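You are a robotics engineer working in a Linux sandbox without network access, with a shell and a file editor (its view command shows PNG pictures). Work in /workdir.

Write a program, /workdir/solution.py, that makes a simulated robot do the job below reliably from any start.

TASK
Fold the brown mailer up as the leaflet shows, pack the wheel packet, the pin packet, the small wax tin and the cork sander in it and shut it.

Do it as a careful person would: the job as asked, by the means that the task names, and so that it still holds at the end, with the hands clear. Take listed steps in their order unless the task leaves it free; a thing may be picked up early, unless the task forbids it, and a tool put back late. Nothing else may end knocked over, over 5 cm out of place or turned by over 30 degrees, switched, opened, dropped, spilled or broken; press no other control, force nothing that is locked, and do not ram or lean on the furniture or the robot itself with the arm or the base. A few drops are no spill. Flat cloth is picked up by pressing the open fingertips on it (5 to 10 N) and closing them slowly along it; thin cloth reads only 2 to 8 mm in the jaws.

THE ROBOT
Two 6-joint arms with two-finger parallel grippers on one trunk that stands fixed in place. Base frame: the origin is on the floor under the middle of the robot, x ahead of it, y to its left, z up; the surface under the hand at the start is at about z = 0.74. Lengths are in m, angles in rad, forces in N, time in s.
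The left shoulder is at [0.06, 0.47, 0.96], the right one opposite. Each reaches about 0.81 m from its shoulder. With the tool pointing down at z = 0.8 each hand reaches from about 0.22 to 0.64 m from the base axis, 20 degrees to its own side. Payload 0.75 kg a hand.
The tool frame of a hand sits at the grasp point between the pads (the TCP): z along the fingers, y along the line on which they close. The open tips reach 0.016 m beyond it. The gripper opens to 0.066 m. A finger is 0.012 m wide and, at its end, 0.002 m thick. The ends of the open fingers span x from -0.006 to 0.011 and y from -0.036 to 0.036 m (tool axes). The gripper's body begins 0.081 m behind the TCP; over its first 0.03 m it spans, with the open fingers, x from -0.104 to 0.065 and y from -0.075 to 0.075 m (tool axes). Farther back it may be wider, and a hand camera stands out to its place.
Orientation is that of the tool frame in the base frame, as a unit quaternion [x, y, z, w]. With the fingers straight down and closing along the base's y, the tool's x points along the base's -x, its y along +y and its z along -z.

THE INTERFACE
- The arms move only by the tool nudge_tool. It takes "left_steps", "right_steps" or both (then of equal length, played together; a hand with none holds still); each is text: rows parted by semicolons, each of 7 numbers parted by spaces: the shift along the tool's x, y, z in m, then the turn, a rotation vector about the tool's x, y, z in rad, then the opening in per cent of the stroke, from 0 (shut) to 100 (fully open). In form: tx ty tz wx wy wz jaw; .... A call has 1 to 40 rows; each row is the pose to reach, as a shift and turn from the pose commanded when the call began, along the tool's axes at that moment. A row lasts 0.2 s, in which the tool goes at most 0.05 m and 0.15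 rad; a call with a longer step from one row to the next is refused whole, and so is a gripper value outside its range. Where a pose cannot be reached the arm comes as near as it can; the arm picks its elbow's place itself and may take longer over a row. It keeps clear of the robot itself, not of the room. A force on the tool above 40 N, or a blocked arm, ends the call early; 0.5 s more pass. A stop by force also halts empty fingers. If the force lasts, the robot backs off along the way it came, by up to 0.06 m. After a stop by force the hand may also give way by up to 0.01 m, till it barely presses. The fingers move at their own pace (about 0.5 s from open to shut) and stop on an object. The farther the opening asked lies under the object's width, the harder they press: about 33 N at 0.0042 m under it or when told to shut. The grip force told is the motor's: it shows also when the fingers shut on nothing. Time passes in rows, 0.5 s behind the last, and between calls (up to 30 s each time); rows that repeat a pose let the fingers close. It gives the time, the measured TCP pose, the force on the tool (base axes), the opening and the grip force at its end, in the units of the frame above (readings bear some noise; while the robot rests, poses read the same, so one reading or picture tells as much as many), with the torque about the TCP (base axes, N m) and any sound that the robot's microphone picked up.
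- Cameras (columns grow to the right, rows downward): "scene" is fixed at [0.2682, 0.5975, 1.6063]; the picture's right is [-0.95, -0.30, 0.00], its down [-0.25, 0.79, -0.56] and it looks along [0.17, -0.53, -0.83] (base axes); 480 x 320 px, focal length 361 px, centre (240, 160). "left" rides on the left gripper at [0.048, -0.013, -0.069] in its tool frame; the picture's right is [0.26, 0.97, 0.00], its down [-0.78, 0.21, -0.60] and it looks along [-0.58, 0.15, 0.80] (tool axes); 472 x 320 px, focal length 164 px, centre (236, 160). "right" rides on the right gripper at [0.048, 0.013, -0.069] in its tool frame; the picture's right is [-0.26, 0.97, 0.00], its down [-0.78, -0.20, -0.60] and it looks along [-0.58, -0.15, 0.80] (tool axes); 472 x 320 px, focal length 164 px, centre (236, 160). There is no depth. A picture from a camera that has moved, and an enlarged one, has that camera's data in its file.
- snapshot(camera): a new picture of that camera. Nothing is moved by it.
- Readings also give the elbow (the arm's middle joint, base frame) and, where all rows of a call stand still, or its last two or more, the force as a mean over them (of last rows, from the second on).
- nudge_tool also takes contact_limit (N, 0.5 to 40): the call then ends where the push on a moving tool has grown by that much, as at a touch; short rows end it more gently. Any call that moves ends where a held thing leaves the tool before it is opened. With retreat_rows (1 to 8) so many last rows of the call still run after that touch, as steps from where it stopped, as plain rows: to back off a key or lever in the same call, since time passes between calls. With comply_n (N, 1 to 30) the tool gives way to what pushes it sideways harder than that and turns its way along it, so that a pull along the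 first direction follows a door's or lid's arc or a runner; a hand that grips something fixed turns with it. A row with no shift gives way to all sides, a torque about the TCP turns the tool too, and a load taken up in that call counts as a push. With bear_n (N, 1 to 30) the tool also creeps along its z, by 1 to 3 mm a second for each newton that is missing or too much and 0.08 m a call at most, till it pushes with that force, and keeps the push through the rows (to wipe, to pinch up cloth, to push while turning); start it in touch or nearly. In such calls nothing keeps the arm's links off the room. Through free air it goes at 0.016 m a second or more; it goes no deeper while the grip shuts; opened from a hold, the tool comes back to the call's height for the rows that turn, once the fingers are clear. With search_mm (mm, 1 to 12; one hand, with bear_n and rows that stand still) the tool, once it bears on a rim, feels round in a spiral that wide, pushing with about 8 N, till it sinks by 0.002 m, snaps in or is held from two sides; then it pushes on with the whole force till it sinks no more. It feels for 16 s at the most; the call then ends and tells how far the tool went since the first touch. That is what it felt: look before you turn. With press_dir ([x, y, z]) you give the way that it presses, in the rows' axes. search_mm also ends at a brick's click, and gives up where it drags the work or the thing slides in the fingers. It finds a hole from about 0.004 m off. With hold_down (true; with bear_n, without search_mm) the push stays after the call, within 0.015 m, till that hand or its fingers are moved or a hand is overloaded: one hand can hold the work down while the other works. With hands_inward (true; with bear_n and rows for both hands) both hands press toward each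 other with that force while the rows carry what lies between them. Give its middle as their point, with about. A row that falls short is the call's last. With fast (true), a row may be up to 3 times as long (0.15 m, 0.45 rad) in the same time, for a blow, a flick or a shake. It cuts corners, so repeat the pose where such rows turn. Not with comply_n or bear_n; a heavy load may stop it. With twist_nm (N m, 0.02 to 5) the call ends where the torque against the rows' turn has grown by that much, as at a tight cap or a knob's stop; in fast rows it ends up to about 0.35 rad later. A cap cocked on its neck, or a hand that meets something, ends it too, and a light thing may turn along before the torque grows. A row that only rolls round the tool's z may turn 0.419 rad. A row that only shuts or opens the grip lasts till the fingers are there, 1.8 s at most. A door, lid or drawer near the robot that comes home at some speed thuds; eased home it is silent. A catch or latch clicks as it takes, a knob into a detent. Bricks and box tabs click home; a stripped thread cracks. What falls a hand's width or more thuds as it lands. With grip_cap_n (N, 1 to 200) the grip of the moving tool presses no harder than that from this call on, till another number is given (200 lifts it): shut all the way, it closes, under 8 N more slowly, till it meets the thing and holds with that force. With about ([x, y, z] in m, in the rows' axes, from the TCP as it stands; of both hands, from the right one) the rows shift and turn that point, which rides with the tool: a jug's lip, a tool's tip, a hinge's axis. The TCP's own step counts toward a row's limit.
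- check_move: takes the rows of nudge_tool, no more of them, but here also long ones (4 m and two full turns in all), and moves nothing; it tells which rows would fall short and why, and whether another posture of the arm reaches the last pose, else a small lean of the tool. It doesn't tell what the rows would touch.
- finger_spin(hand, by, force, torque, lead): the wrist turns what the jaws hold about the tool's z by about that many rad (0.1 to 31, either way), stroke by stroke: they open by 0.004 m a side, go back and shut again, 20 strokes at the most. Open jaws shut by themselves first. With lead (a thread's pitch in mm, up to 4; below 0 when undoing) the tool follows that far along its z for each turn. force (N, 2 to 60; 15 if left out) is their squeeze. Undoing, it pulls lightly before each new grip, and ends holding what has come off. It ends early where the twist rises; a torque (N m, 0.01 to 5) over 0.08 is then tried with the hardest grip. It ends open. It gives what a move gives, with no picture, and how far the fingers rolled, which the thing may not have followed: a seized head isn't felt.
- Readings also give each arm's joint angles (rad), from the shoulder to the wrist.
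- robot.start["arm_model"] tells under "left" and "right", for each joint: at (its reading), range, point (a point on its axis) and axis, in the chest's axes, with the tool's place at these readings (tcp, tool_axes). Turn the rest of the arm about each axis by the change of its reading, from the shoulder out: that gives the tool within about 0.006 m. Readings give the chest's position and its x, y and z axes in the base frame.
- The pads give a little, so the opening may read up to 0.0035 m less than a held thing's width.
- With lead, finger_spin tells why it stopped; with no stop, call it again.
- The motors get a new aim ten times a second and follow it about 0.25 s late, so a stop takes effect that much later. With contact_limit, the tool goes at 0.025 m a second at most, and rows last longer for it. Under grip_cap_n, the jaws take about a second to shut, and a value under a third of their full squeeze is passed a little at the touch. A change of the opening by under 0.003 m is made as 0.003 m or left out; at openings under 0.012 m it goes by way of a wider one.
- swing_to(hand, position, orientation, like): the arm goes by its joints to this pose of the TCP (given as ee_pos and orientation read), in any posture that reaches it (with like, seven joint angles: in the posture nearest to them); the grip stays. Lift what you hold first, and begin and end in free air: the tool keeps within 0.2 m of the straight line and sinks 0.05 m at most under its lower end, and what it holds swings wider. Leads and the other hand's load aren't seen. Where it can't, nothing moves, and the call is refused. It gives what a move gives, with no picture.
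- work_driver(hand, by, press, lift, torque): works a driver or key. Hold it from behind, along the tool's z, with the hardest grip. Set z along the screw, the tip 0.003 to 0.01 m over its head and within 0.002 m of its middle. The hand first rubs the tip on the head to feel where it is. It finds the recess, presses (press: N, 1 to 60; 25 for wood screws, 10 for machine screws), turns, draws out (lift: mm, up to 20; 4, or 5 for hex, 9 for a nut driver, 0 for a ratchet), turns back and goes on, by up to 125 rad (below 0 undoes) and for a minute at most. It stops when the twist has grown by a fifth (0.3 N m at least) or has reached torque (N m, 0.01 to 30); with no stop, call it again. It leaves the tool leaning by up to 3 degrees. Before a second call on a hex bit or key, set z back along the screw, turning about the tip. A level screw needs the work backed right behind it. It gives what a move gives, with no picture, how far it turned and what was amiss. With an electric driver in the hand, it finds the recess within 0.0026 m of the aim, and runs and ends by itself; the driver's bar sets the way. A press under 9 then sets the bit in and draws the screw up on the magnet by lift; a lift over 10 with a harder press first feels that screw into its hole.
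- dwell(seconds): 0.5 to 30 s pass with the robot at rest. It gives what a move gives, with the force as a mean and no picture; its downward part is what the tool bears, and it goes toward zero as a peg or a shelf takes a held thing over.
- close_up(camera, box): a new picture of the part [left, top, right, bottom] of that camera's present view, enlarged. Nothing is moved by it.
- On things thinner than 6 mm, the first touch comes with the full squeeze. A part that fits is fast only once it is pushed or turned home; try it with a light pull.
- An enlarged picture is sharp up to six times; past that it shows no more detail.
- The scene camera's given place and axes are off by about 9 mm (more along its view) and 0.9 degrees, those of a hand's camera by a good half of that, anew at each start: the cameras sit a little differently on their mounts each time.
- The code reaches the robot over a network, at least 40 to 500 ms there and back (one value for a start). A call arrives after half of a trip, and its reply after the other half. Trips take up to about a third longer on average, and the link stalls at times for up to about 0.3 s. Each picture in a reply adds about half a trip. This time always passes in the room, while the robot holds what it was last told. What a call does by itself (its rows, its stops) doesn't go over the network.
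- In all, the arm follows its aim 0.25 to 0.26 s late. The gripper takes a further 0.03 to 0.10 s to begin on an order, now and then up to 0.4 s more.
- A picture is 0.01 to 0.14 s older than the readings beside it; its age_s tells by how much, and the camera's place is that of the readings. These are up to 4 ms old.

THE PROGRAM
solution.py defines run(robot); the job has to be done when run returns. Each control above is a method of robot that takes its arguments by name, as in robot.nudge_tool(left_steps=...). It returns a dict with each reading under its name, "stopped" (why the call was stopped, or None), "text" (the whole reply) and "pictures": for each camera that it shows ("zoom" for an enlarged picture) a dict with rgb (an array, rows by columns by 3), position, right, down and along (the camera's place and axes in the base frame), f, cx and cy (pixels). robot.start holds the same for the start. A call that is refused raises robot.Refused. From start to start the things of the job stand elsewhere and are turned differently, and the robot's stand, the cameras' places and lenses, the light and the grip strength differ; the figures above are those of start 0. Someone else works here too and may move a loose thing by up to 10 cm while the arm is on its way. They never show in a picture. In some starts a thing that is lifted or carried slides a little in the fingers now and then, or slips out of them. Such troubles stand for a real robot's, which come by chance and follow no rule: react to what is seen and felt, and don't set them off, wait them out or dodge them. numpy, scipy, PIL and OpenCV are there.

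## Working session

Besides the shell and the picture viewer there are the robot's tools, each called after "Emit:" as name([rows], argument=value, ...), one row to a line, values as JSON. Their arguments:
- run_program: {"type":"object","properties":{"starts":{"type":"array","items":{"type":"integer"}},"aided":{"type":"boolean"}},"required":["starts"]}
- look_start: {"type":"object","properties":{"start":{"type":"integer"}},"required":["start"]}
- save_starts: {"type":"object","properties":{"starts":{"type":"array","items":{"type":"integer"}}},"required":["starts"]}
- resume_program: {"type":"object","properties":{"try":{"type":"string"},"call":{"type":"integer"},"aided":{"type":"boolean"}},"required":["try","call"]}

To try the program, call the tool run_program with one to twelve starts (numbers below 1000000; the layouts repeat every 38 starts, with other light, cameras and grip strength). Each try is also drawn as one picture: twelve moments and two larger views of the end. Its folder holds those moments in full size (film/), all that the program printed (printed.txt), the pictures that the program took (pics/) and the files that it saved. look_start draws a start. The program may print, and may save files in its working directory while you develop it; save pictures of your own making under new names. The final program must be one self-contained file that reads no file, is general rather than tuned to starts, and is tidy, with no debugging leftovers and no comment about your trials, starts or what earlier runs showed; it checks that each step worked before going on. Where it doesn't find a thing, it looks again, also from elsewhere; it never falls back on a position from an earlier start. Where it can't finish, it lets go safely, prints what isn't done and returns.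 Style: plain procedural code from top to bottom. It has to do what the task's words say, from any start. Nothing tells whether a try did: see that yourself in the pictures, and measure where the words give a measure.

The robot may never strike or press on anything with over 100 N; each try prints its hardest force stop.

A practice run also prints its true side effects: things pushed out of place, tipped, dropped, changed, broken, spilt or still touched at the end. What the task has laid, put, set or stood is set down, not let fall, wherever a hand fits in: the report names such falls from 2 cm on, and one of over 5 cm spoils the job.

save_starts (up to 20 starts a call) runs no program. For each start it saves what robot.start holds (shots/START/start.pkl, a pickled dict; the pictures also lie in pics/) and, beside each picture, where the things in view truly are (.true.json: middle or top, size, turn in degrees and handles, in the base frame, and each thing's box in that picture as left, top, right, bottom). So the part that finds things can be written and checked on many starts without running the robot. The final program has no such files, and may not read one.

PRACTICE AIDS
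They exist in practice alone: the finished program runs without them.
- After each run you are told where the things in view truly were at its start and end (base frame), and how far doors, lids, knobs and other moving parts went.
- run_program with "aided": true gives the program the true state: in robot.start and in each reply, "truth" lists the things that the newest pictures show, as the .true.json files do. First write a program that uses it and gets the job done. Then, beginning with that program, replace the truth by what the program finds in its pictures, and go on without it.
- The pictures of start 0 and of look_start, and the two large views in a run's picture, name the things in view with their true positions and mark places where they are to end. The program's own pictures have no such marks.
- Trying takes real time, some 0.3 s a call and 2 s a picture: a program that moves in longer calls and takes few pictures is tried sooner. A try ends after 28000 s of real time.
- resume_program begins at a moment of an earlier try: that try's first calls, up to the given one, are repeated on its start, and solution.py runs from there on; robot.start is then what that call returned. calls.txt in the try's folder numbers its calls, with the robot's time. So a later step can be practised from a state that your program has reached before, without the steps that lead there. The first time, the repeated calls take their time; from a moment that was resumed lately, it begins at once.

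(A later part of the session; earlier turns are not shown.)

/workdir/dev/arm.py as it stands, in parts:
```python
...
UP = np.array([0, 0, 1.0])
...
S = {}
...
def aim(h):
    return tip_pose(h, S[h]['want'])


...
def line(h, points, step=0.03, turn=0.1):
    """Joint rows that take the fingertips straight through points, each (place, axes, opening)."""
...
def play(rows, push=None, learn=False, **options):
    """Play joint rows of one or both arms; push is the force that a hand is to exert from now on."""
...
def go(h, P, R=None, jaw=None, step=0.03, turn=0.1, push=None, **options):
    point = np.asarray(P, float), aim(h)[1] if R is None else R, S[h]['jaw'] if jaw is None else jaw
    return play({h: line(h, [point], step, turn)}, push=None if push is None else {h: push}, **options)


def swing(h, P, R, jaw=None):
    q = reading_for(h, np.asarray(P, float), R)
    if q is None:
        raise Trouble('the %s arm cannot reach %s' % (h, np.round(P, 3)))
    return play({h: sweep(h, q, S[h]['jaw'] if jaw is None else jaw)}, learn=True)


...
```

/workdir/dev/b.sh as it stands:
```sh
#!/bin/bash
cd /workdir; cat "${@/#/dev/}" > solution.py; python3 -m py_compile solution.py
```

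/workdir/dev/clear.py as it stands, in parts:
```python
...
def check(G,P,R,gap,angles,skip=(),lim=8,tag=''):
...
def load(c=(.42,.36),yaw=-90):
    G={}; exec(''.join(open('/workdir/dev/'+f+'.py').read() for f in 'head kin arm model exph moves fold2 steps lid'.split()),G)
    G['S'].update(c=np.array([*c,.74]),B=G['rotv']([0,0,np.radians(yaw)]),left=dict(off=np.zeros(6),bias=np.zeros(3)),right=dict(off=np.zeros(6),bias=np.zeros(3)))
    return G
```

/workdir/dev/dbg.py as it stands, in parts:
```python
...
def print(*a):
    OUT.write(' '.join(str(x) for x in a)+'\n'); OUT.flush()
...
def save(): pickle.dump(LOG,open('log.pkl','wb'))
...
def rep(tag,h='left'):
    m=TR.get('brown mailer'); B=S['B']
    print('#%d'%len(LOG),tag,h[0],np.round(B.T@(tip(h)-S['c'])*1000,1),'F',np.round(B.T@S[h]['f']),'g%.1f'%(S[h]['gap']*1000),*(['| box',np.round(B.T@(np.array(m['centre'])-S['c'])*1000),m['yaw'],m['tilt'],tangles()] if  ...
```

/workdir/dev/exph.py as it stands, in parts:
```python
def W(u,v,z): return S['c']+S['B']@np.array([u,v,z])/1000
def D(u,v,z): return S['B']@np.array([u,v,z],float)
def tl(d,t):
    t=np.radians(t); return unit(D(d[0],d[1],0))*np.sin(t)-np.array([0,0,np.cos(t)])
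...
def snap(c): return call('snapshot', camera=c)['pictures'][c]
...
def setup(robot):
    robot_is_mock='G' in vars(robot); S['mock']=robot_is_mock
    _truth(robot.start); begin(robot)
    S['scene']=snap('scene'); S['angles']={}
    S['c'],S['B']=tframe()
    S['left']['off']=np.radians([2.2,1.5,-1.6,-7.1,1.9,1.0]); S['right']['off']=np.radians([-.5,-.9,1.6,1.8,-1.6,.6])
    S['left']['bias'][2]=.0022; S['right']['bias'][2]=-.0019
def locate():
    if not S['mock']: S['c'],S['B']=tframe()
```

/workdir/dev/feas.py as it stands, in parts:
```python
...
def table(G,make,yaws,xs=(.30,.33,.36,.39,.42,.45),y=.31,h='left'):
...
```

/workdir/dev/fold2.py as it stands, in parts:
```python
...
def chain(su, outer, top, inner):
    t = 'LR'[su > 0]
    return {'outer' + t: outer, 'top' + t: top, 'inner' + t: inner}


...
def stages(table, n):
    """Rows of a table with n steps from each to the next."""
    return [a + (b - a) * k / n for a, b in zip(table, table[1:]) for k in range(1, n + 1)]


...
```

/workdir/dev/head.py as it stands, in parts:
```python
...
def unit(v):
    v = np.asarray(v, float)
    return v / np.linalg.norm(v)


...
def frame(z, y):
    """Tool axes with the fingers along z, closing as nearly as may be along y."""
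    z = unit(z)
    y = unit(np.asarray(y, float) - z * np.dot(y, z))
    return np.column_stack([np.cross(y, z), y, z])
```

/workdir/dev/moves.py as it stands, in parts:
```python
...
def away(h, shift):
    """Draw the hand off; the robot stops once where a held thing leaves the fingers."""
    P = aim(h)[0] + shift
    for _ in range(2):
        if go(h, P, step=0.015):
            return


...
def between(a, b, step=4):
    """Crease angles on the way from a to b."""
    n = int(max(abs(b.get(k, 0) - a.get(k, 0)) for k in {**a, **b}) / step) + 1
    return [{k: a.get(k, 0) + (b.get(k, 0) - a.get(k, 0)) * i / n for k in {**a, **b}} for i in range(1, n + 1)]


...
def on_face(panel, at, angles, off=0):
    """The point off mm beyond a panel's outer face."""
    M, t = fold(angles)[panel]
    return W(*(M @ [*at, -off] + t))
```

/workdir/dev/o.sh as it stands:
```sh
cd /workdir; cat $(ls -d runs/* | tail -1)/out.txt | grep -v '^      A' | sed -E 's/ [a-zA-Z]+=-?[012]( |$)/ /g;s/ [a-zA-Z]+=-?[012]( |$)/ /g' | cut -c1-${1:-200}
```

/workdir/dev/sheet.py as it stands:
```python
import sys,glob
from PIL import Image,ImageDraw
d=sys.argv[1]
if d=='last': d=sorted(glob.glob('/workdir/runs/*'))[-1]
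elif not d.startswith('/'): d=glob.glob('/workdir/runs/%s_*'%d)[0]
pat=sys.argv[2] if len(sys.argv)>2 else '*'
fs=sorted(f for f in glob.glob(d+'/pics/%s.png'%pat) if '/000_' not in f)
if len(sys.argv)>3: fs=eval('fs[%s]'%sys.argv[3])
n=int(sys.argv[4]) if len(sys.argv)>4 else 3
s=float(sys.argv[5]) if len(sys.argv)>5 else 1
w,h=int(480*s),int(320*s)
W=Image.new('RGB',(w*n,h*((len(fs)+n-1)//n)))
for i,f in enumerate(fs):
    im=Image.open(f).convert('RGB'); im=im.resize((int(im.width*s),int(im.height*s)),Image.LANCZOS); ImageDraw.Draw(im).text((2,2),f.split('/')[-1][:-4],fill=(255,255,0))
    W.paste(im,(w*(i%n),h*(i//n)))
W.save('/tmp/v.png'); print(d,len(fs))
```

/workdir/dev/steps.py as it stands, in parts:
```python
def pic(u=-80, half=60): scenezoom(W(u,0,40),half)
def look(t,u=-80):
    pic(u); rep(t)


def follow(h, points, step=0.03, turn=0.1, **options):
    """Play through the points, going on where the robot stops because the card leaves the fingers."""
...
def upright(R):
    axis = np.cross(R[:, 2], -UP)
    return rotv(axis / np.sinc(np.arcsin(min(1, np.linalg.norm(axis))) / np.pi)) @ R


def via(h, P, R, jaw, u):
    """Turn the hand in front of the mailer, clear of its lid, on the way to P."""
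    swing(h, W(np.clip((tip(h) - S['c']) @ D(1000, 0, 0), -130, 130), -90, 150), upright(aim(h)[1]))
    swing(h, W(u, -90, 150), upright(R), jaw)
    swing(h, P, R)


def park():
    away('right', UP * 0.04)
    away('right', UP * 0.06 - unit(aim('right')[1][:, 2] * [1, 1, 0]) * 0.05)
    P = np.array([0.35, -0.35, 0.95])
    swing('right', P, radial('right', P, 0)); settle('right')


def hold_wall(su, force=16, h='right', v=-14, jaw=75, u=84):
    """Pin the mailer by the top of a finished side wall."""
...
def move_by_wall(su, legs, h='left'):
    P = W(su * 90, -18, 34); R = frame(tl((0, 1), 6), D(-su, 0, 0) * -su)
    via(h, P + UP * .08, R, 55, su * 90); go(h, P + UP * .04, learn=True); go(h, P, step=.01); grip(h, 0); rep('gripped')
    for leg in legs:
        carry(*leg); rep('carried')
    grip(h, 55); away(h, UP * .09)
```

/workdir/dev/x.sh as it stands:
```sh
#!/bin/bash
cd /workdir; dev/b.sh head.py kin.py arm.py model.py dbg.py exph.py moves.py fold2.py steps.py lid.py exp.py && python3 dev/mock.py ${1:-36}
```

Emit:
resume_program(try="058_start36", call=430, aided=true)

```text
start 36: the program ran to its end; ended at 871 s after 47 calls; force stops 0; side effects: none; picture: runs/059_start36/film.png
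truly, at the start (base frame, m): brown mailer middle [0.33, 0.13, 0.741], turned -84.0 degrees; wheel packet middle [0.423, -0.206, 0.765], turned -6.0 degrees; brown mailer inside top [0.334, 0.13, 0.743], turned -84.0 degrees; pin packet middle [0.421, -0.278, 0.765], turned 7.0 degrees; small wax tin middle [0.329, -0.206, 0.765], turned -90.0 degrees; cork sander middle [0.329, -0.278, 0.765], turned -12.0 degrees; goods board middle [0.375, -0.24, 0.748], turned -90.0 degrees; brown mailer right outer wall middle [0.343, 0.008, 0.741], turned to -0.0 degrees (shut 90.0, open 0.0); brown mailer right back ear middle [0.426, 0.024, 0.741], turned to 0.0 degrees (shut 90.0, open 0.0); brown mailer back wall middle [0.416, 0.139, 0.741], turned to -0.0 degrees (shut 90.0, open 0.0); brown mailer right wall top middle [0.346, -0.024, 0.741], turned to 0.0 degrees (shut 90.0, open 0.0); brown mailer right front ear middle [0.258, 0.007, 0.741], turned to -0.0 degrees (shut 90.0, open 0.0); brown mailer front wall middle [0.246, 0.121, 0.741], turned to 0.0 degrees (shut 90.0, open 0.0); brown mailer right inner wall middle [0.35, -0.056, 0.741], turned to 0.0 degrees (shut 90.0, open 0.0); brown mailer right lid wing middle [0.51, 0.045, 0.741], turned to 0.0 degrees (shut 90.0, open 0.0); brown mailer lid middle [0.499, 0.147, 0.741], turned to -0.0 degrees (shut 90.0, open 0.0)
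truly, at the end (base frame, m): brown mailer middle [0.414, 0.239, 0.741], turned -101.0 degrees; wheel packet middle [0.423, -0.206, 0.765], turned -6.0 degrees; brown mailer inside top [0.418, 0.238, 0.743], turned -101.0 degrees; pin packet middle [0.421, -0.278, 0.765], turned 7.0 degrees; small wax tin middle [0.329, -0.206, 0.765], turned -90.0 degrees; cork sander middle [0.329, -0.278, 0.765], turned -12.0 degrees; brown mailer left wall top middle [0.431, 0.328, 0.799], turned to 92.1 degrees (shut 90.0, open 0.0); brown mailer left lid wing middle [0.487, 0.33, 0.855], turned to -0.1 degrees (shut 90.0, open 0.0); brown mailer left inner wall middle [0.431, 0.324, 0.771], turned to 87.2 degrees (shut 90.0, open 0.0); brown mailer left outer wall middle [0.432, 0.331, 0.771], turned to 89.5 degrees (shut 90.0, open 0.0); brown mailer lid middle [0.467, 0.229, 0.854], turned to 1.2 degrees (shut 90.0, open 0.0); brown mailer left back ear middle [0.462, 0.321, 0.769], turned to 89.5 degrees (shut 90.0, open 0.0); brown mailer tuck flap middle [0.465, 0.229, 0.935], turned to -1.3 degrees (shut 90.0, open 0.0); brown mailer front wall middle [0.358, 0.25, 0.77], turned to 90.2 degrees (shut 90.0, open 0.0); brown mailer back wall middle [0.469, 0.228, 0.771], turned to 90.7 degrees (shut 90.0, open 0.0); brown mailer right wall top middle [0.396, 0.151, 0.799], turned to 92.7 degrees (shut 90.0, open 0.0)
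truly, parts that move: brown mailer right outer wall turns from 90 (shut) to 0 (open) degrees: -0 at the start, -0 to 90.4 on the way, 89.5 at the end; brown mailer right back ear turns from 90 (shut) to 0 (open) degrees: 0 at the start, 0 to 90 on the way, 89.5 at the end; brown mailer back wall turns from 90 (shut) to 0 (open) degrees: -0 at the start, -0 to 91.3 on the way, 90.7 at the end; brown mailer right wall top turns from 90 (shut) to 0 (open) degrees: 0 at the start, 0 to 99.4 on the way, 92.7 at the end; brown mailer right front ear turns from 90 (shut) to 0 (open) degrees: -0 at the start, -0 to 90 on the way, 89.5 at the end; brown mailer front wall turns from 90 (shut) to 0 (open) degrees: 0 at the start, 0 to 90.3 on the way, 90.2 at the end; brown mailer right inner wall turns from 90 (shut) to 0 (open) degrees: 0 at the start, 0 to 114.8 on the way, 86.6 at the end; brown mailer right lid wing turns from 90 (shut) to 0 (open) degrees: 0 at the start, 0 to 30.2 on the way, 13.2 at the end
```

```bash
cd /workdir; dev/o.sh 260; python3 dev/sheet.py last '*zoom*' -4: 2 1.0
```

```text
#15 held r [-79.9 -14.5  60.9] F [-6.  2. 14.] g50.1 | box [ 0. -1.  1.] 73.0 0 back=90 earFR=90 front=90 outerL=90 outerR=90 topL=94 topR=93 
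#21 behind l [107.8  75.  118.4] F [ 1. -1.  2.] g0.0 | box [1. 0. 1.] 73.0 0 back=90 earBR=90 front=90 innerR=86 outerL=90 outerR=90 topR=93 
#22 sweep l [114.2  30.4 111.7] F [2. 7. 2.] g0.0 | box [ 1. -5.  1.] 70.0 0 back=91 earBR=90 earFR=90 front=90 innerR=86 lid=12 outerL=90 outerR=90 topR=93 wingR=18
#23 sweep l [ 89.2  21.6 114.3] F [-0.  7.  2.] g0.0 | box [ -1. -17.   1.] 63.0 0 back=91 earBR=90 front=90 innerR=86 lid=12 outerL=90 outerR=90 topR=93 wingR=14
#24 sweep l [ 64.6  32.  120.3] F [7. 6. 5.] g0.0 | box [ -6. -30.   3.] 55.0 1 back=91 earBR=90 front=90 innerR=86 lid=12 outerL=90 outerR=90 topR=93 wingR=16
#25 sweep l [ 55.5  48.4 123.8] F [10. -8.  8.] g0.0 | box [-16. -33.  12.] 51.0 7 back=91 earBR=90 front=90 innerR=86 lid=3 outerL=90 outerR=90 topR=93 wingR=30
#28 off l [148.1  21.1 163.7] F [-1.  1. -4.] g0.0 | box [-18. -35.   6.] 50.0 3 back=91 front=90 innerR=86 outerL=90 topL=94 topR=93 wingR=13
#29 wing l [148.1  21.1 163.7] F [-1.  1. -4.] g0.0 | box [-18. -35.   6.] 50.0 3 back=91 front=90 innerR=86 outerL=90 topL=94 topR=93 wingR=13
#41 gripped l [-91.9 -17.2  32.7] F [ 0. -3.  7.] g8.5 | box [-1.  0.  1.] 52.0 0 back=91 earFR=90 front=90 innerR=86 outerL=90 outerR=90 topL=94 topR=93
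#42 carried l [-89.9 -17.1  33.8] F [ 6. -0. -2.] g8.5 | box [-0.  2.  2.] -30.0 0 back=91 earFR=90 front=90 innerR=87 outerL=90 outerR=90 topL=94 topR=93
#43 carried l [-91.6 -18.1  33.5] F [-1. -5.  1.] g8.5 | box [0. 4. 2.] -101.0 0 back=91 earFR=90 front=90 innerR=87 outerL=90 outerR=90 topL=94 topR=93
#46 turned l [-90.6 -21.4 121.4] F [-0. -1. -5.] g36.5 | box [0. 0. 1.] -101.0 0 back=91 front=90 innerL=87 innerR=87 outerL=90 topL=92 topR=93
/workdir/runs/059_start36 3
```

View /tmp/v.png

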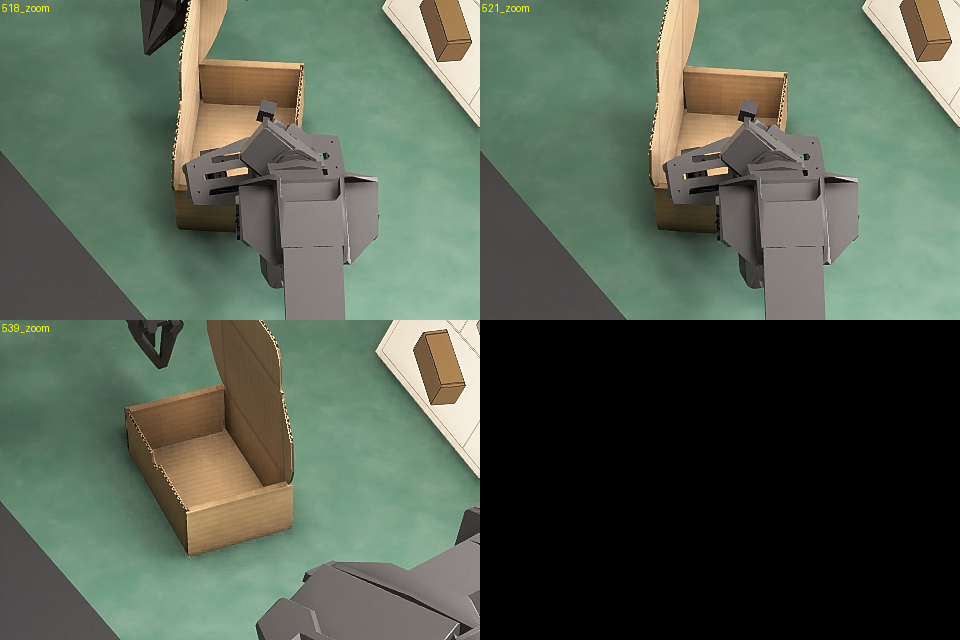

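```bash
cd /workdir
cat > dev/lid.py <<'E'


def across(a, b, z, sign):
    """The hand pointing along z with its fingertips over a and at b."""
    d = a - b
    d = d - UP * (d @ z) / z[2]
    return b + d / 2, frame(z, sign * d), min(100, np.linalg.norm(d) / 0.00066)


def twist_pose(su, e, sign, loose=0):
    """One finger in front of the lid, the other behind the wing."""
    wing = 'wing' + 'LR'[su > 0]
    angles = {'back': 90, wing: e}
    a = on_face('lid', (su * np.interp(e, [0, 40], [64, 55]), 185), angles, -10 - loose)
    b = on_face(wing, (su * 116, 183), angles, np.interp(e, [0, 90], [13, 3]) + loose)
    return across(a, b, tl((-su * 0.3, 1), 18), sign)


def wing_pose(su, e, sign):
    """One finger behind the lid, the other outside the wing."""
    wing = 'wing' + 'LR'[su > 0]
    angles = {'back': 90, wing: e}
    off = 8 * np.cos(np.radians(e / 2))
    a = on_face('lid', (su * 56, 190), angles, off)
    b = on_face(wing, (su * 112, 190), angles, off)
    return across(a, b, unit(D(-su * 0.25, -np.interp(e, [40, 150], [0.22, 0]), -1)), sign)


def fold_wing(su, signs, peak=172, h='left'):
    t = 'LR'[su > 0]
    P, R, j = twist_pose(su, 0, signs[0], 10)
    out = D(su * .09, 0, 0)
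    via(h, P + out + UP * .03, R, j, su * 170); go(h, P + out * .5, learn=True); go(h, P, step=.015, learn=True); rep('straddle')
    S['angles']['wing' + t] = np.nan
    for a, b in ((0, 51), (55, 116)):
        follow(h, [twist_pose(su, e, signs[0]) for e in range(a, b, 5)]); rep('twist')
    pic(0)
    follow(h, [twist_pose(su, e, signs[0], 3) for e in range(100, 39, -10)]); rep('back')
    S['angles']['wing' + t] = 55
    away(h, UP * .045 + D(0, -.015, 0)); away(h, D(su * .08, 0, 0))
    P, R, j = wing_pose(su, 35, signs[1])
    out = D(su * .02, .025, 0)
    swing(h, P + out + D(su * .08, 0, .03), R, j); go(h, P + out, learn=True); go(h, P, step=.01, learn=True); rep('outside')
    S['angles']['wing' + t] = np.nan
    for a, b in ((40, 111), (115, peak + 1)):
        follow(h, [wing_pose(su, e, signs[1]) for e in range(a, b, 3)]); rep('wrap')
    pic(0)
    follow(h, [wing_pose(su, e, signs[1]) for e in range(160, 59, -10)])
    away(h, D(su * .05, .03, .03)); rep('off'); S['angles']['wing' + t] = 88


def flap_pose(lid, flap, sign, ra=24, rb=28, wide=0):
    """One fingertip on the lid, the other on the flap."""
    angles = {'back': 90, 'lid': lid, 'flap': flap}
    a = on_face('lid', (0, 224.3 - ra), angles, 0.5)
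    b = on_face('flap', (0, 224.3 + rb), angles, 0.5)
    y = unit(b - a)
    b = b + y * wide / 1000
    z = np.cross(D(1, 0, 0), y)
    return (a + b) / 2, frame(z, sign * y), min(100, np.linalg.norm(a - b) / 0.00066)


def push_pose(lid, sign, gap=0):
    a = on_face('lid', (0, 200.3), {'back': 90, 'lid': lid}, np.interp(lid, [0, 60], [2.5, 0.5]))
    R = frame(tl((0, 1), np.interp(lid, [0, 20, 90], [-26, -12, -6])), D(0, -sign, 0))
    return a + R[:, 1] * sign * gap / 2000, R, gap / 0.66
E
cat > /tmp/f.py <<'E'
import sys; sys.path.insert(0,'/workdir/dev')
from feas import *
G=load(c=(.39,.24),yaw=75)
for e in (0,20,45,70,90,115):
    P,R,j=G['twist_pose'](1,e,1); check(G,P,R,j*.66,{'back':90,'wingR':e},lim=10,tag='tw%d j%.0f'%(e,j))
P,R,j=G['twist_pose'](1,0,1,10); check(G,P,R,j*.66,{'back':90},lim=14,tag='loose j%.0f'%j)
for e in (35,60,90,130,170):
    P,R,j=G['wing_pose'](1,e,1); check(G,P,R,j*.66,{'back':90,'wingR':e},lim=10,tag='wr%d j%.0f'%(e,j))
xs=(.36,.39,.42)
for su,yaws in((1,range(45,106,15)),(-1,range(-135,-59,15))):
  for s in (1,-1):
    print('twist',su,s); table(G,lambda:[G['twist_pose'](su,e,s) for e in range(0,116,15)],yaws,xs,y=.24)
    print('wrap',su,s); table(G,lambda:[G['wing_pose'](su,e,s) for e in range(35,176,15)],yaws,xs,y=.24)
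E
python3 /tmp/f.py | paste -sd' ' | sed -E 's/ +/ /g; s/(tw[0-9i]|wr[0-9a]|loose)/\n\1/g'
```

```text
tw0 j86 q [ 0.3 0.2 1.9 0.1 1.3 -2.7] f+/lid 2 f+/flap 5 f-/wingR 0 
tw20 j90 q [ 0.3 0.3 1.9 0.1 1.3 -3. ] f+/lid 2 f+/flap 3 f-/wingR 0 
tw45 j89 q [0.3 0.3 1.8 0.1 1.3 3. ] f+/lid 0 f+/flap 0 f-/wingR 0 
tw70 j77 q [0.4 0.3 1.8 0.1 1.3 2.7] f+/lid 0 f+/flap 0 f-/wingR 0 
tw90 j64 q [0.4 0.3 1.8 0.1 1.3 2.5] f+/lid 0 f+/flap 0 f-/wingR 0 
tw115 j47 q [0.4 0.3 1.8 0.1 1.3 2.2] f+/lid 0 f+/flap 0 f+/wingR 10 f-/wingR 0 
loose j100 q [ 0.3 0.3 1.9 0.1 1.3 -2.4] f+/lid 12 f-/wingR 7 rail/flap 14 
wr35 j90 q [ 0.3 -0.1 2.3 0.4 0.7 2.6] f+/lid 2 f+/flap 0 f-/wingR 3 
wr60 j87 q [ 0.3 -0. 2.2 0.3 0.8 2.4] f+/lid 2 f+/flap 0 f-/wingR 2 
wr90 j76 q [0.3 0. 2.2 0.3 0.8 2.1] f+/lid 2 f+/flap 1 f-/wingR 2 
wr130 j50 q [0.3 0.1 2.1 0.3 0.9 1.8] f+/lid 2 f+/flap 3 f-/wingR 1 rail/flap 7 
wr170 j15 q [0.3 0.1 2.1 0.3 1. 1.1] f+/lid 0 f+/flap 1 f+/wingR 0 f-/lid 4 f-/flap 3 f-/wingR 0 rail/flap 5 cam/flap 3 
twist 1 1 45 5 5 5 60 5 5 5 75 5 5 5 90 5 5 5 105 5 5 5 
wrap 1 1 45 OK OK OK 60 OK OK OK 75 OK OK OK 90 5 5 5 105 5 5 5 
twist 1 -1 45 OK OK OK 60 OK OK OK 75 OK OK OK 90 OK OK OK 105 OK OK OK 
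wrap 1 -1 45 OK OK OK 60 OK OK OK 75 OK OK OK 90 OK OK OK 105 OK OK OK 
twist -1 1 -135 5 5 5 -120 5 5 5 -105 5 5 5 -90 5 5 5 -75 OK OK OK -60 OK OK OK 
wrap -1 1 -135 5 5 5 -120 5 5 5 -105 5 5 5 -90 OK OK OK -75 OK OK OK -60 OK OK OK 
twist -1 -1 -135 OK OK OK -120 OK OK OK -105 OK OK OK -90 OK OK OK -75 OK OK OK -60 OK OK OK 
wrap -1 -1 -135 OK OK OK -120 OK OK OK -105 OK OK OK -90 OK OK OK -75 OK OK OK -60 OK OK OK 
```

```bash
cd /workdir; cat > dev/exp.py <<'E'
def run(robot):
    setup(robot)
    try:
        S['angles']={'back':90,'front':90,'earBL':90,'earFL':90,'earBR':90,'earFR':90,**chain(-1,90,90,90),**chain(1,90,90,90)}
        h='left'
        go(h,aim(h)[0]+UP*.05+D(.08,-.04,0))
        hold_wall(-1); snap('scene'); locate(); fold_wing(1,(-1,-1)); pic(0); rep('wing'); park(); snap('scene'); locate()
        move_by_wall(-1,[((.43,.28),-30),((.41,.24),-95)]); snap('scene'); locate(); rep('turned')
        go(h,aim(h)[0]+UP*.05+D(-.08,-.04,0))
        hold_wall(1); snap('scene'); locate(); fold_wing(-1,(-1,-1)); pic(0); rep('wing')
    except Trouble as e: print('TROUBLE',e)
    finally:
        save()
E
BOX=.387,.21,73 N=22 dev/x.sh; cat /tmp/mock/out.txt | grep TROUBLE
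```

```text
call 20 left fold_wing>go cam/flap=0 f+/wingR=5 [0.37 0.3  0.88] [0.4 0.3 1.9 0.2 1.3 0.7]
call 21 left fold_wing>follow cam/flap=1 f-/lid=0 f-/flap=0 [0.38 0.29 0.89] [ 0.4  0.3  1.8  0.3  1.3 -0.2]
call 22 left fold_wing>follow f-/lid=0 f-/flap=0 [0.38 0.27 0.89] [ 0.4  0.3  1.7  0.3  1.3 -0.9]
call 24 left fold_wing>follow f-/lid=1 f-/flap=0 [0.38 0.29 0.9 ] [0.4 0.3 1.8 0.2 1.3 0. ]
call 29 left fold_wing>go f-/flap=0 [0.36 0.31 0.9 ] [ 0.3 -0.1  2.3  0.5  0.7 -0.5]
call 30 left fold_wing>follow f-/flap=0 f-/lid=0 [0.37 0.28 0.9 ] [ 0.4  0.1  2.1  0.4  0.8 -1.1]
call 31 left fold_wing>follow f-/lid=0 f-/flap=0 f+/flap=0 [0.35 0.27 0.9 ] [ 0.4  0.1  2.1  0.4  0.9 -2. ]
call 33 left fold_wing>follow f-/lid=0 f-/flap=0 rail/flap=4 [0.37 0.3  0.9 ] [ 0.3 -0.   2.2  0.5  0.7 -0.7]
call 53 left go limit [0.36 0.41 0.93] [ 0.1 -0.2  2.2  0.1  1.  -3.1]
call 68 left fold_wing>go f+/wingL=5 [0.47 0.33 0.88] [ 0.3  0.2  2.   0.1  0.6 -0.5]
call 69 left fold_wing>follow f-/lid=0 f-/flap=0 [0.46 0.32 0.9 ] [0.3 0.1 2.  0.1 0.6 0.5]
call 70 left fold_wing>follow f-/lid=0 f-/flap=0 [0.45 0.31 0.89] [0.4 0.2 2.  0.1 0.6 1.3]
call 72 left fold_wing>follow f-/lid=1 f-/flap=0 [0.46 0.33 0.89] [0.3 0.2 2.  0.1 0.6 0.3]
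call 77 left fold_wing>go f-/flap=0 [0.48 0.32 0.91] [0.2 0.5 1.5 0.4 1.3 0.3]
call 78 left fold_wing>follow f-/lid=3 f-/flap=0 [0.47 0.3  0.9 ] [0.2 0.4 1.7 0.4 1.1 1.1]
call 79 left fold_wing>follow f-/lid=0 f-/flap=0 cam/flap=1 f+/flap=0 f+/lid=0 [0.47 0.29 0.9 ] [0.3 0.3 1.7 0.4 1.  2.1]
call 81 left fold_wing>follow f-/lid=0 f-/flap=0 cam/flap=2 [0.48 0.31 0.9 ] [0.2 0.4 1.5 0.4 1.3 0.6]
ok 36 83 calls 166 s
```

```bash
cd /workdir; python3 - <<'E'
p='/workdir/dev/lid.py'; s=open(p).read()
s=s.replace("(su * 116, 183), angles, np.interp(e, [0, 90], [13, 3])","(su * 116, 186), angles, np.interp(e, [0, 90], [13, 3])").replace("tl((-su * 0.3, 1), 18)","tl((-su * 0.5, 1), 24)")
s=s.replace("D(-su * 0.25, -np.interp(e, [40, 150], [0.22, 0]), -1)","D(-su * np.interp(e, [40, 110], [0.25, 0.45]), -np.interp(e, [40, 150], [0.24, 0]), -1)")
open(p,'w').write(s)
E
sed -i 's/go(h,aim(h)\[0\]+UP\*.05+D(-.08,-.04,0))/swing(h,W(-150,-90,160),radial(h,W(-150,-90,160),0))/' dev/exp.py
BOX=.387,.21,73 N=22 dev/x.sh; cat /tmp/mock/out.txt | grep TROUBLE
```

```text
call 21 left fold_wing>follow f-/flap=4 [0.38 0.29 0.9 ] [ 0.3  0.3  1.7  0.3  1.4 -0.3]
call 22 left fold_wing>follow f-/flap=0 [0.38 0.27 0.9 ] [ 0.4  0.4  1.7  0.4  1.4 -1. ]
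call 24 left fold_wing>follow f-/flap=0 [0.38 0.29 0.9 ] [ 0.3  0.3  1.7  0.3  1.4 -0.1]
call 29 left fold_wing>go f-/flap=0 [0.36 0.31 0.9 ] [ 0.3 -0.1  2.3  0.5  0.7 -0.5]
call 30 left fold_wing>follow f-/lid=2 f-/flap=0 [0.37 0.29 0.9 ] [ 0.3  0.1  2.1  0.7  0.9 -1.3]
call 31 left fold_wing>follow f-/lid=0 f-/flap=0 f+/flap=0 [0.36 0.28 0.9 ] [ 0.3  0.1  2.1  0.6  0.9 -2.3]
call 33 left fold_wing>follow f-/lid=0 f-/flap=0 [0.37 0.3  0.9 ] [ 0.3 -0.   2.2  0.5  0.7 -0.8]
call 70 left fold_wing>follow f-/lid=4 f-/flap=1 [0.46 0.33 0.9 ] [0.3 0.1 2.1 0.3 0.5 0.3]
call 71 left fold_wing>follow f-/flap=0 [0.45 0.31 0.9 ] [0.3 0.1 2.1 0.3 0.5 1.1]
call 73 left fold_wing>follow f-/flap=0 [0.46 0.33 0.9 ] [0.3 0.1 2.1 0.3 0.5 0.1]
call 78 left fold_wing>go f-/flap=0 [0.48 0.32 0.91] [0.2 0.5 1.5 0.4 1.4 0.3]
call 79 left fold_wing>follow f-/lid=4 f-/flap=0 [0.47 0.31 0.91] [0.1 0.4 1.7 0.6 1.1 0.9]
call 80 left fold_wing>follow f-/lid=0 f-/flap=0 f+/flap=0 f+/lid=0 [0.48 0.3  0.9 ] [0.2 0.3 1.7 0.6 1.  1.9]
call 82 left fold_wing>follow f-/lid=0 f+/flap=2 f-/flap=0 [0.48 0.31 0.9 ] [0.2 0.4 1.5 0.4 1.3 0.5]
ok 36 84 calls 168 s
```

Emit:
resume_program(try="058_start36", call=430, aided=true)

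```text
start 36: the program ran to its end; ended at 955 s after 88 calls; force stops 0; side effects: post box right roll is still touched; picture: runs/060_start36/film.png
truly, at the start (base frame, m): brown mailer middle [0.33, 0.13, 0.741], turned -84.0 degrees; wheel packet middle [0.423, -0.206, 0.765], turned -6.0 degrees; brown mailer inside top [0.334, 0.13, 0.743], turned -84.0 degrees; pin packet middle [0.421, -0.278, 0.765], turned 7.0 degrees; small wax tin middle [0.329, -0.206, 0.765], turned -90.0 degrees; cork sander middle [0.329, -0.278, 0.765], turned -12.0 degrees; goods board middle [0.375, -0.24, 0.748], turned -90.0 degrees; brown mailer right outer wall middle [0.343, 0.008, 0.741], turned to -0.0 degrees (shut 90.0, open 0.0); brown mailer right back ear middle [0.426, 0.024, 0.741], turned to 0.0 degrees (shut 90.0, open 0.0); brown mailer back wall middle [0.416, 0.139, 0.741], turned to -0.0 degrees (shut 90.0, open 0.0); brown mailer right wall top middle [0.346, -0.024, 0.741], turned to 0.0 degrees (shut 90.0, open 0.0); brown mailer right front ear middle [0.258, 0.007, 0.741], turned to -0.0 degrees (shut 90.0, open 0.0); brown mailer front wall middle [0.246, 0.121, 0.741], turned to 0.0 degrees (shut 90.0, open 0.0); brown mailer right inner wall middle [0.35, -0.056, 0.741], turned to 0.0 degrees (shut 90.0, open 0.0); brown mailer right lid wing middle [0.51, 0.045, 0.741], turned to 0.0 degrees (shut 90.0, open 0.0); brown mailer lid middle [0.499, 0.147, 0.741], turned to -0.0 degrees (shut 90.0, open 0.0)
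truly, at the end (base frame, m): brown mailer middle [0.415, 0.24, 0.741], turned -94.0 degrees; wheel packet middle [0.423, -0.206, 0.765], turned -6.0 degrees; brown mailer inside top [0.419, 0.24, 0.743], turned -94.0 degrees; pin packet middle [0.421, -0.278, 0.765], turned 7.0 degrees; small wax tin middle [0.329, -0.206, 0.765], turned -90.0 degrees; cork sander middle [0.329, -0.278, 0.765], turned -12.0 degrees; brown mailer right wall top middle [0.408, 0.151, 0.799], turned to 94.1 degrees (shut 90.0, open 0.0); brown mailer right outer wall middle [0.408, 0.147, 0.771], turned to 90.4 degrees (shut 90.0, open 0.0); brown mailer right inner wall middle [0.409, 0.154, 0.77], turned to 86.4 degrees (shut 90.0, open 0.0); brown mailer right lid wing middle [0.444, 0.157, 0.855], turned to 94.1 degrees (shut 90.0, open 0.0); brown mailer left lid wing middle [0.456, 0.318, 0.855], turned to 94.0 degrees (shut 90.0, open 0.0); brown mailer front wall middle [0.359, 0.244, 0.77], turned to 90.2 degrees (shut 90.0, open 0.0); brown mailer back wall middle [0.472, 0.236, 0.771], turned to 89.6 degrees (shut 90.0, open 0.0); brown mailer lid middle [0.471, 0.236, 0.854], turned to 1.3 degrees (shut 90.0, open 0.0); brown mailer tuck flap middle [0.47, 0.236, 0.935], turned to -0.8 degrees (shut 90.0, open 0.0); brown mailer left wall top middle [0.422, 0.33, 0.799], turned to 92.3 degrees (shut 90.0, open 0.0)
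truly, parts that move: brown mailer right outer wall turns from 90 (shut) to 0 (open) degrees: -0 at the start, -0 to 90.5 on the way, 90.4 at the end; brown mailer right back ear turns from 90 (shut) to 0 (open) degrees: 0 at the start, 0 to 0 on the way, 0 at the end; brown mailer back wall turns from 90 (shut) to 0 (open) degrees: -0 at the start, -0 to 90.2 on the way, 89.6 at the end; brown mailer right wall top turns from 90 (shut) to 0 (open) degrees: 0 at the start, 0 to 94.1 on the way, 94.1 at the end; brown mailer right front ear turns from 90 (shut) to 0 (open) degrees: -0 at the start, -0 to 90.1 on the way, 90 at the end; brown mailer front wall turns from 90 (shut) to 0 (open) degrees: 0 at the start, 0 to 90.3 on the way, 90.2 at the end; brown mailer right inner wall turns from 90 (shut) to 0 (open) degrees: 0 at the start, 0 to 86.6 on the way, 86.4 at the end; brown mailer right lid wing turns from 90 (shut) to 0 (open) degrees: 0 at the start, 0 to 172 on the way, 94.1 at the end
```

```bash
cd /workdir; dev/o.sh 260 | sed -E 's/ (back|front|ear..|outer.|inner.|top.)=[0-9]+//g'; python3 dev/sheet.py last '*zoom*' -6: 3 0.9
```

```text
#15 held r [-80.1 -15.8  60.7] F [-6.  0. 14.] g49.8 | box [ 1. -1.  1.] 73.0 0 
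#21 straddle l [ 89.5  60.3 126.9] F [-0.  4.  1.] g65.9 | box [1. 0. 1.] 73.0 0 
#22 twist l [ 84.8  43.5 138.3] F [2. 6. 0.] g60.3 | box [1. 0. 1.] 73.0 0 wingR=54
#23 twist l [ 66.3  36.1 136.3] F [ 1. -1.  2.] g29.7 | box [1. 0. 1.] 73.0 0 wingR=117
#25 back l [ 86.7  45.  138.4] F [-0. -7. -1.] g63.6 | box [1. 0. 1.] 73.0 0 wingR=59
#30 outside l [ 83.   58.8 135.3] F [1. 4. 0.] g59.5 | box [1. 0. 1.] 73.0 0 wingR=59
#31 wrap l [ 69.1  44.1 137.7] F [ 0.  4. -0.] g42.1 | box [1. 0. 1.] 73.0 0 wingR=112
#32 wrap l [ 57.4  52.2 136.8] F [ 4. -5.  2.] g11.9 | box [ 1. -4.  2.] 70.0 0 lid=-3 wingR=172
#35 off l [128.5  78.6 169.8] F [-0. -6. -1.] g58.9 | box [ 1. -4.  1.] 70.0 0 wingR=94
#36 wing l [128.5  78.6 169.8] F [-0. -6. -1.] g58.9 | box [ 1. -4.  1.] 70.0 0 wingR=94
#48 gripped l [-88.4 -16.2  31.7] F [-0.  0.  6.] g8.5 | box [1. 0. 1.] 71.0 0 
#49 carried l [-90.7 -17.4  33.5] F [ 6. -1. -3.] g8.5 | box [-1.  1.  2.] -30.0 0 
#50 carried l [-89.1 -16.8  35.1] F [-2. -4.  1.] g8.5 | box [3. 3. 4.] -94.0 1 
#53 turned l [-92.6 -18.8 124.3] F [-0. -0. -4.] g36.5 | box [0. 0. 1.] -94.0 0 wingR=94
#67 held r [ 78.8 -12.4  60.6] F [ 8. -4. 13.] g50.5 | box [-1. -0.  1.] -94.0 0 wingR=94
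#73 straddle l [-90.7  59.5 127.2] F [-1. -6.  0.] g65.7 | box [-1.  1.  1.] -94.0 0 wingR=94
#74 twist l [-82.7  42.3 139.8] F [-0.  7. -1.] g59.8 | box [-1.  1.  1.] -94.0 0 wingL=55 wingR=94
#75 twist l [-64.6  36.3 137. ] F [-3. -4.  0.] g32.6 | box [-1.  1.  1.] -94.0 0 wingL=117 wingR=94
#77 back l [-86.1  45.  136.6] F [-1. -5.  0.] g63.1 | box [-2.  1.  1.] -94.0 0 wingL=61 wingR=94
#82 outside l [-82.3  57.3 143.8] F [ 2.  9. -0.] g59.2 | box [-2.  2.  1.] -94.0 0 wingL=61 wingR=94
#83 wrap l [-69.6  45.5 138.4] F [-1.  7. -1.] g43.7 | box [-2.  2.  1.] -94.0 0 wingL=115 wingR=94
#84 wrap l [-55.7  54.4 134.6] F [-5. -9.  4.] g13.6 | box [-2.  2.  1.] -94.0 0 wingL=172 wingR=94
#87 off l [-131.2   80.3  168.4] F [ 0. -7. -0.] g56.0 | box [-2.  2.  1.] -94.0 0 wingL=94 wingR=94
#88 wing l [-131.2   80.3  168.4] F [ 0. -7. -0.] g56.0 | box [-2.  2.  1.] -94.0 0 wingL=94 wingR=94
/workdir/runs/060_start36 6
```

View /tmp/v.png

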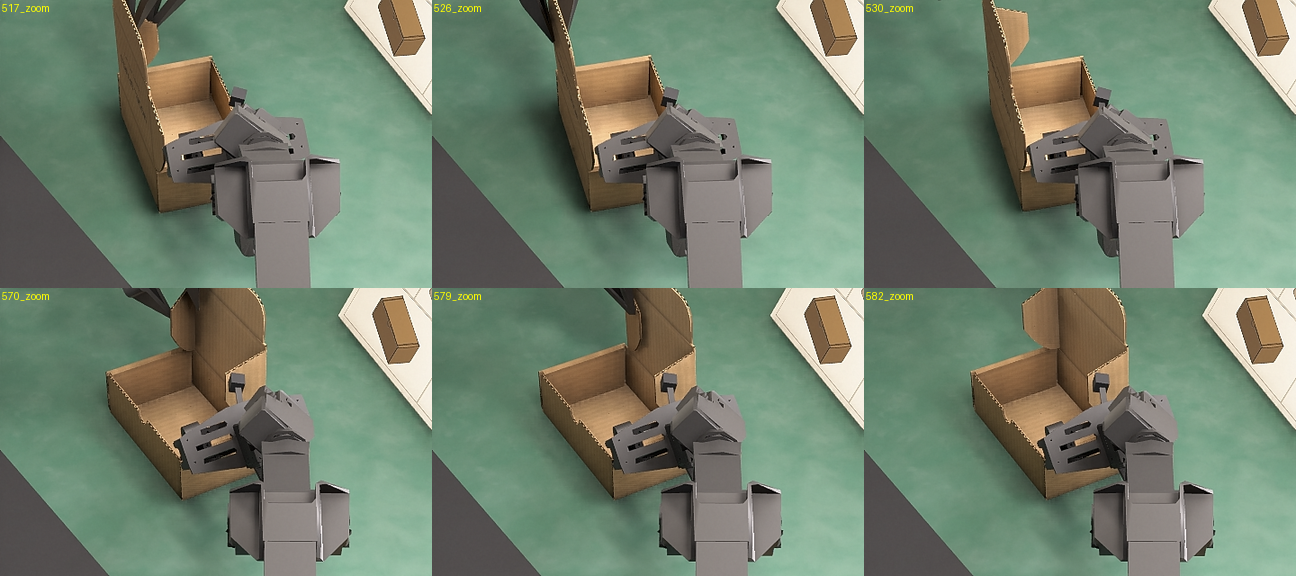

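```bash
cd /workdir
tail -1 runs/060_start36/calls.txt
cat >> dev/lid.py <<'E'


def shut(sign, h='left'):
    P, R, j = push_pose(-12, sign)
    swing(h, W(-170, 110, 190), upright(aim(h)[1]), 0)
    swing(h, P + D(-.02, .025, .09), R, 0); go(h, P + D(0, .015, 0), learn=True); go(h, P, step=.01); rep('behind')
    S['angles'].update(lid=np.nan)
    follow(h, [push_pose(a, sign) for a in range(-8, 41, 4)]); look('half', 0)
    park()
    follow(h, [push_pose(a, sign) for a in range(44, 85, 4)]); look('down', 0)
    follow(h, [push_pose(84, sign, 52)]); rep('opened')
    follow(h, [flap_pose(86, f, sign) for f in range(0, 61, 5)]); look('flap', 0)
    T = np.array([(86, 60), (78, 78), (64, 98), (54, 112), (52, 125)])
    follow(h, [flap_pose(*r, sign) for r in stages(T, 6)]); look('raised', 0)
    T = np.array([(52, 125), (62, 122), (71, 116)])
    follow(h, [flap_pose(*r, sign) for r in stages(T, 5)]); look('entered', 0)
    follow(h, [flap_pose(71, 116, sign, wide=w) for w in (8, 16, 24, 30)]); look('released', 0)
E
cat > dev/exp.py <<'E'
def run(robot):
    setup(robot)
    try:
        S['angles']={'back':90,'front':90,'earBL':90,'earFL':90,'earBR':90,'earFR':90,**chain(-1,90,90,90),**chain(1,90,90,90),'wingL':94,'wingR':94}
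        h='right'
        play({h: line(h, [(*aim(h), 75)] * 6)}, bear_n=16, press_dir=(S[h]['cmd'][1].T @ -UP).tolist(), hold_down=True)
        snap('scene'); locate(); shut(-1)
    except Trouble as e: print('TROUBLE',e)
    finally:
        save()
E
BOX=.415,.24,-94 N=22 dev/x.sh; cat /tmp/mock/out.txt | grep TROUBLE
```

```text
518 955.2 s close_up
ok 36 7 calls 6 s
TROUBLE the left arm cannot reach [0.519 0.253 0.973]
```

```bash
cd /workdir; python3 - <<'E'
p='/workdir/dev/lid.py'; s=open(p).read()
s=s.replace("""    swing(h, W(-170, 110, 190), upright(aim(h)[1]), 0)
    swing(h, P + D(-.02, .025, .09), R, 0); go(h, P + D(0, .015, 0), learn=True)""","""    swing(h, P + D(-.19, .015, .02), R, 0); go(h, P + D(0, .015, 0), learn=True)""")
open(p,'w').write(s)
E
BOX=.415,.24,-94 N=22 dev/x.sh; cat /tmp/mock/out.txt | grep TROUBLE
```

```text
ok 36 7 calls 8 s
TROUBLE the left arm cannot reach [0.508 0.233 0.883]
```

```bash
cd /workdir; python3 - <<'E'
p='/workdir/dev/lid.py'; s=open(p).read()
s=s.replace("""R = frame(tl((0, 1), np.interp(lid, [0, 20, 90], [-26, -12, -6])), D(0, -sign, 0))""","""R = frame(D(np.interp(lid, [0, 50], [0.45, 0]), np.interp(lid, [0, 20, 90], [-0.5, -0.22, -0.1]), -1), D(0, -sign, 0))""")
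open(p,'w').write(s)
E
BOX=.415,.24,-94 N=22 dev/x.sh; cat /tmp/mock/out.txt | grep TROUBLE
```

```text
call 7 left shut>swing f-/flap=3 f+/flap=4 [0.54 0.42 0.93] [-0.1  0.8  0.9  0.5  1.9 -1.8]
ok 36 26 calls 38 s
```

Emit:
resume_program(try="060_start36", call=518, aided=true)

```text
start 36: the program ran to its end; ended at 1001 s after 26 calls; force stops 0; side effects: post box lid is still touched; picture: runs/061_start36/film.png
truly, at the start (base frame, m): brown mailer middle [0.33, 0.13, 0.741], turned -84.0 degrees; wheel packet middle [0.423, -0.206, 0.765], turned -6.0 degrees; brown mailer inside top [0.334, 0.13, 0.743], turned -84.0 degrees; pin packet middle [0.421, -0.278, 0.765], turned 7.0 degrees; small wax tin middle [0.329, -0.206, 0.765], turned -90.0 degrees; cork sander middle [0.329, -0.278, 0.765], turned -12.0 degrees; goods board middle [0.375, -0.24, 0.748], turned -90.0 degrees; brown mailer right outer wall middle [0.343, 0.008, 0.741], turned to -0.0 degrees (shut 90.0, open 0.0); brown mailer right back ear middle [0.426, 0.024, 0.741], turned to 0.0 degrees (shut 90.0, open 0.0); brown mailer back wall middle [0.416, 0.139, 0.741], turned to -0.0 degrees (shut 90.0, open 0.0); brown mailer right wall top middle [0.346, -0.024, 0.741], turned to 0.0 degrees (shut 90.0, open 0.0); brown mailer right front ear middle [0.258, 0.007, 0.741], turned to -0.0 degrees (shut 90.0, open 0.0); brown mailer front wall middle [0.246, 0.121, 0.741], turned to 0.0 degrees (shut 90.0, open 0.0); brown mailer right inner wall middle [0.35, -0.056, 0.741], turned to 0.0 degrees (shut 90.0, open 0.0); brown mailer right lid wing middle [0.51, 0.045, 0.741], turned to 0.0 degrees (shut 90.0, open 0.0); brown mailer lid middle [0.499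, 0.147, 0.741], turned to -0.0 degrees (shut 90.0, open 0.0)
truly, at the end (base frame, m): brown mailer middle [0.265, 0.23, 0.741], turned -87.0 degrees; wheel packet middle [0.423, -0.206, 0.765], turned -6.0 degrees; pin packet middle [0.421, -0.278, 0.765], turned 7.0 degrees; small wax tin middle [0.329, -0.206, 0.765], turned -90.0 degrees; cork sander middle [0.329, -0.278, 0.765], turned -12.0 degrees; brown mailer back wall middle [0.321, 0.233, 0.771], turned to 91.3 degrees (shut 90.0, open 0.0); brown mailer lid middle [0.268, 0.23, 0.816], turned to 71.0 degrees (shut 90.0, open 0.0); brown mailer left wall top middle [0.261, 0.32, 0.799], turned to 92.0 degrees (shut 90.0, open 0.0); brown mailer left inner wall middle [0.261, 0.317, 0.771], turned to 87.3 degrees (shut 90.0, open 0.0); brown mailer right lid wing middle [0.264, 0.15, 0.796], turned to 94.1 degrees (shut 90.0, open 0.0); brown mailer right wall top middle [0.269, 0.14, 0.799], turned to 92.7 degrees (shut 90.0, open 0.0); brown mailer right inner wall middle [0.269, 0.144, 0.771], turned to 86.5 degrees (shut 90.0, open 0.0); brown mailer right outer wall middle [0.269, 0.137, 0.771], turned to 89.5 degrees (shut 90.0, open 0.0); brown mailer left front ear middle [0.23, 0.319, 0.769], turned to 89.5 degrees (shut 90.0, open 0.0); brown mailer front wall middle [0.209, 0.228, 0.77], turned to 90.1 degrees (shut 90.0, open 0.0); brown mailer tuck flap middle [0.192, 0.227, 0.84], turned to 1.1 degrees (shut 90.0, open 0.0)
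truly, parts that move: brown mailer right outer wall turns from 90 (shut) to 0 (open) degrees: -0 at the start, -0 to 90.5 on the way, 89.5 at the end; brown mailer right back ear turns from 90 (shut) to 0 (open) degrees: 0 at the start, 0 to 0 on the way, 0 at the end; brown mailer back wall turns from 90 (shut) to 0 (open) degrees: -0 at the start, -0 to 91.3 on the way, 91.3 at the end; brown mailer right wall top turns from 90 (shut) to 0 (open) degrees: 0 at the start, 0 to 94.1 on the way, 92.7 at the end; brown mailer right front ear turns from 90 (shut) to 0 (open) degrees: -0 at the start, -0 to -0 on the way, -0 at the end; brown mailer front wall turns from 90 (shut) to 0 (open) degrees: 0 at the start, 0 to 90.3 on the way, 90.1 at the end; brown mailer right inner wall turns from 90 (shut) to 0 (open) degrees: 0 at the start, 0 to 86.6 on the way, 86.5 at the end; brown mailer right lid wing turns from 90 (shut) to 0 (open) degrees: 0 at the start, 0 to 172 on the way, 94.1 at the end
```

```bash
cd /workdir; dev/o.sh 260 | sed -E 's/ (ear..|outer.|inner.|top.)=[0-9]+//g'; python3 dev/sheet.py last '*zoom*' -6: 3 0.9
```

```text
#9 behind l [  0.5  78.8 143.2] F [ 2. 11. -1.] g0.0 | box [-4.  3.  1.] -95.0 0 back=90 front=90 wingL=94 wingR=94
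#11 half l [ -1.2   5.9 129.4] F [2. 9. 1.] g0.0 | box [-7. -0.  1.] -93.0 0 back=91 front=90 lid=35 wingL=94 wingR=114
#17 down l [ -1.2 -28.5  71. ] F [1. 2. 2.] g0.0 | box [  23. -112.    2.] -87.0 0 back=91 lid=18 wingL=94 wingR=94
#18 opened l [ -0.6 -54.6  73.1] F [ 3.  6. -1.] g51.7 | box [  25. -142.    1.] -88.0 0 back=91 lid=16 wingL=94 wingR=94
#20 flap l [  3.7 -44.5  67.1] F [-0. -1. 17.] g45.6 | box [  23. -131.    1.] -88.0 0 back=91 lid=58 wingL=94 wingR=94
#22 raised l [  0.4 -21.7 105.9] F [ 3.  5. -3.] g28.3 | box [  23. -146.    1.] -87.0 0 back=91 lid=31 wingL=94 wingR=94
#24 entered l [  2.  -35.   80.4] F [1. 2. 5.] g31.4 | box [  23. -147.    1.] -87.0 0 back=91 lid=64 wingL=94 wingR=94
#26 released l [  1.1 -41.7  73.6] F [-1.  3. 11.] g60.2 | box [  23. -150.    1.] -87.0 0 back=91 lid=71 wingL=94 wingR=94
/workdir/runs/061_start36 6
```

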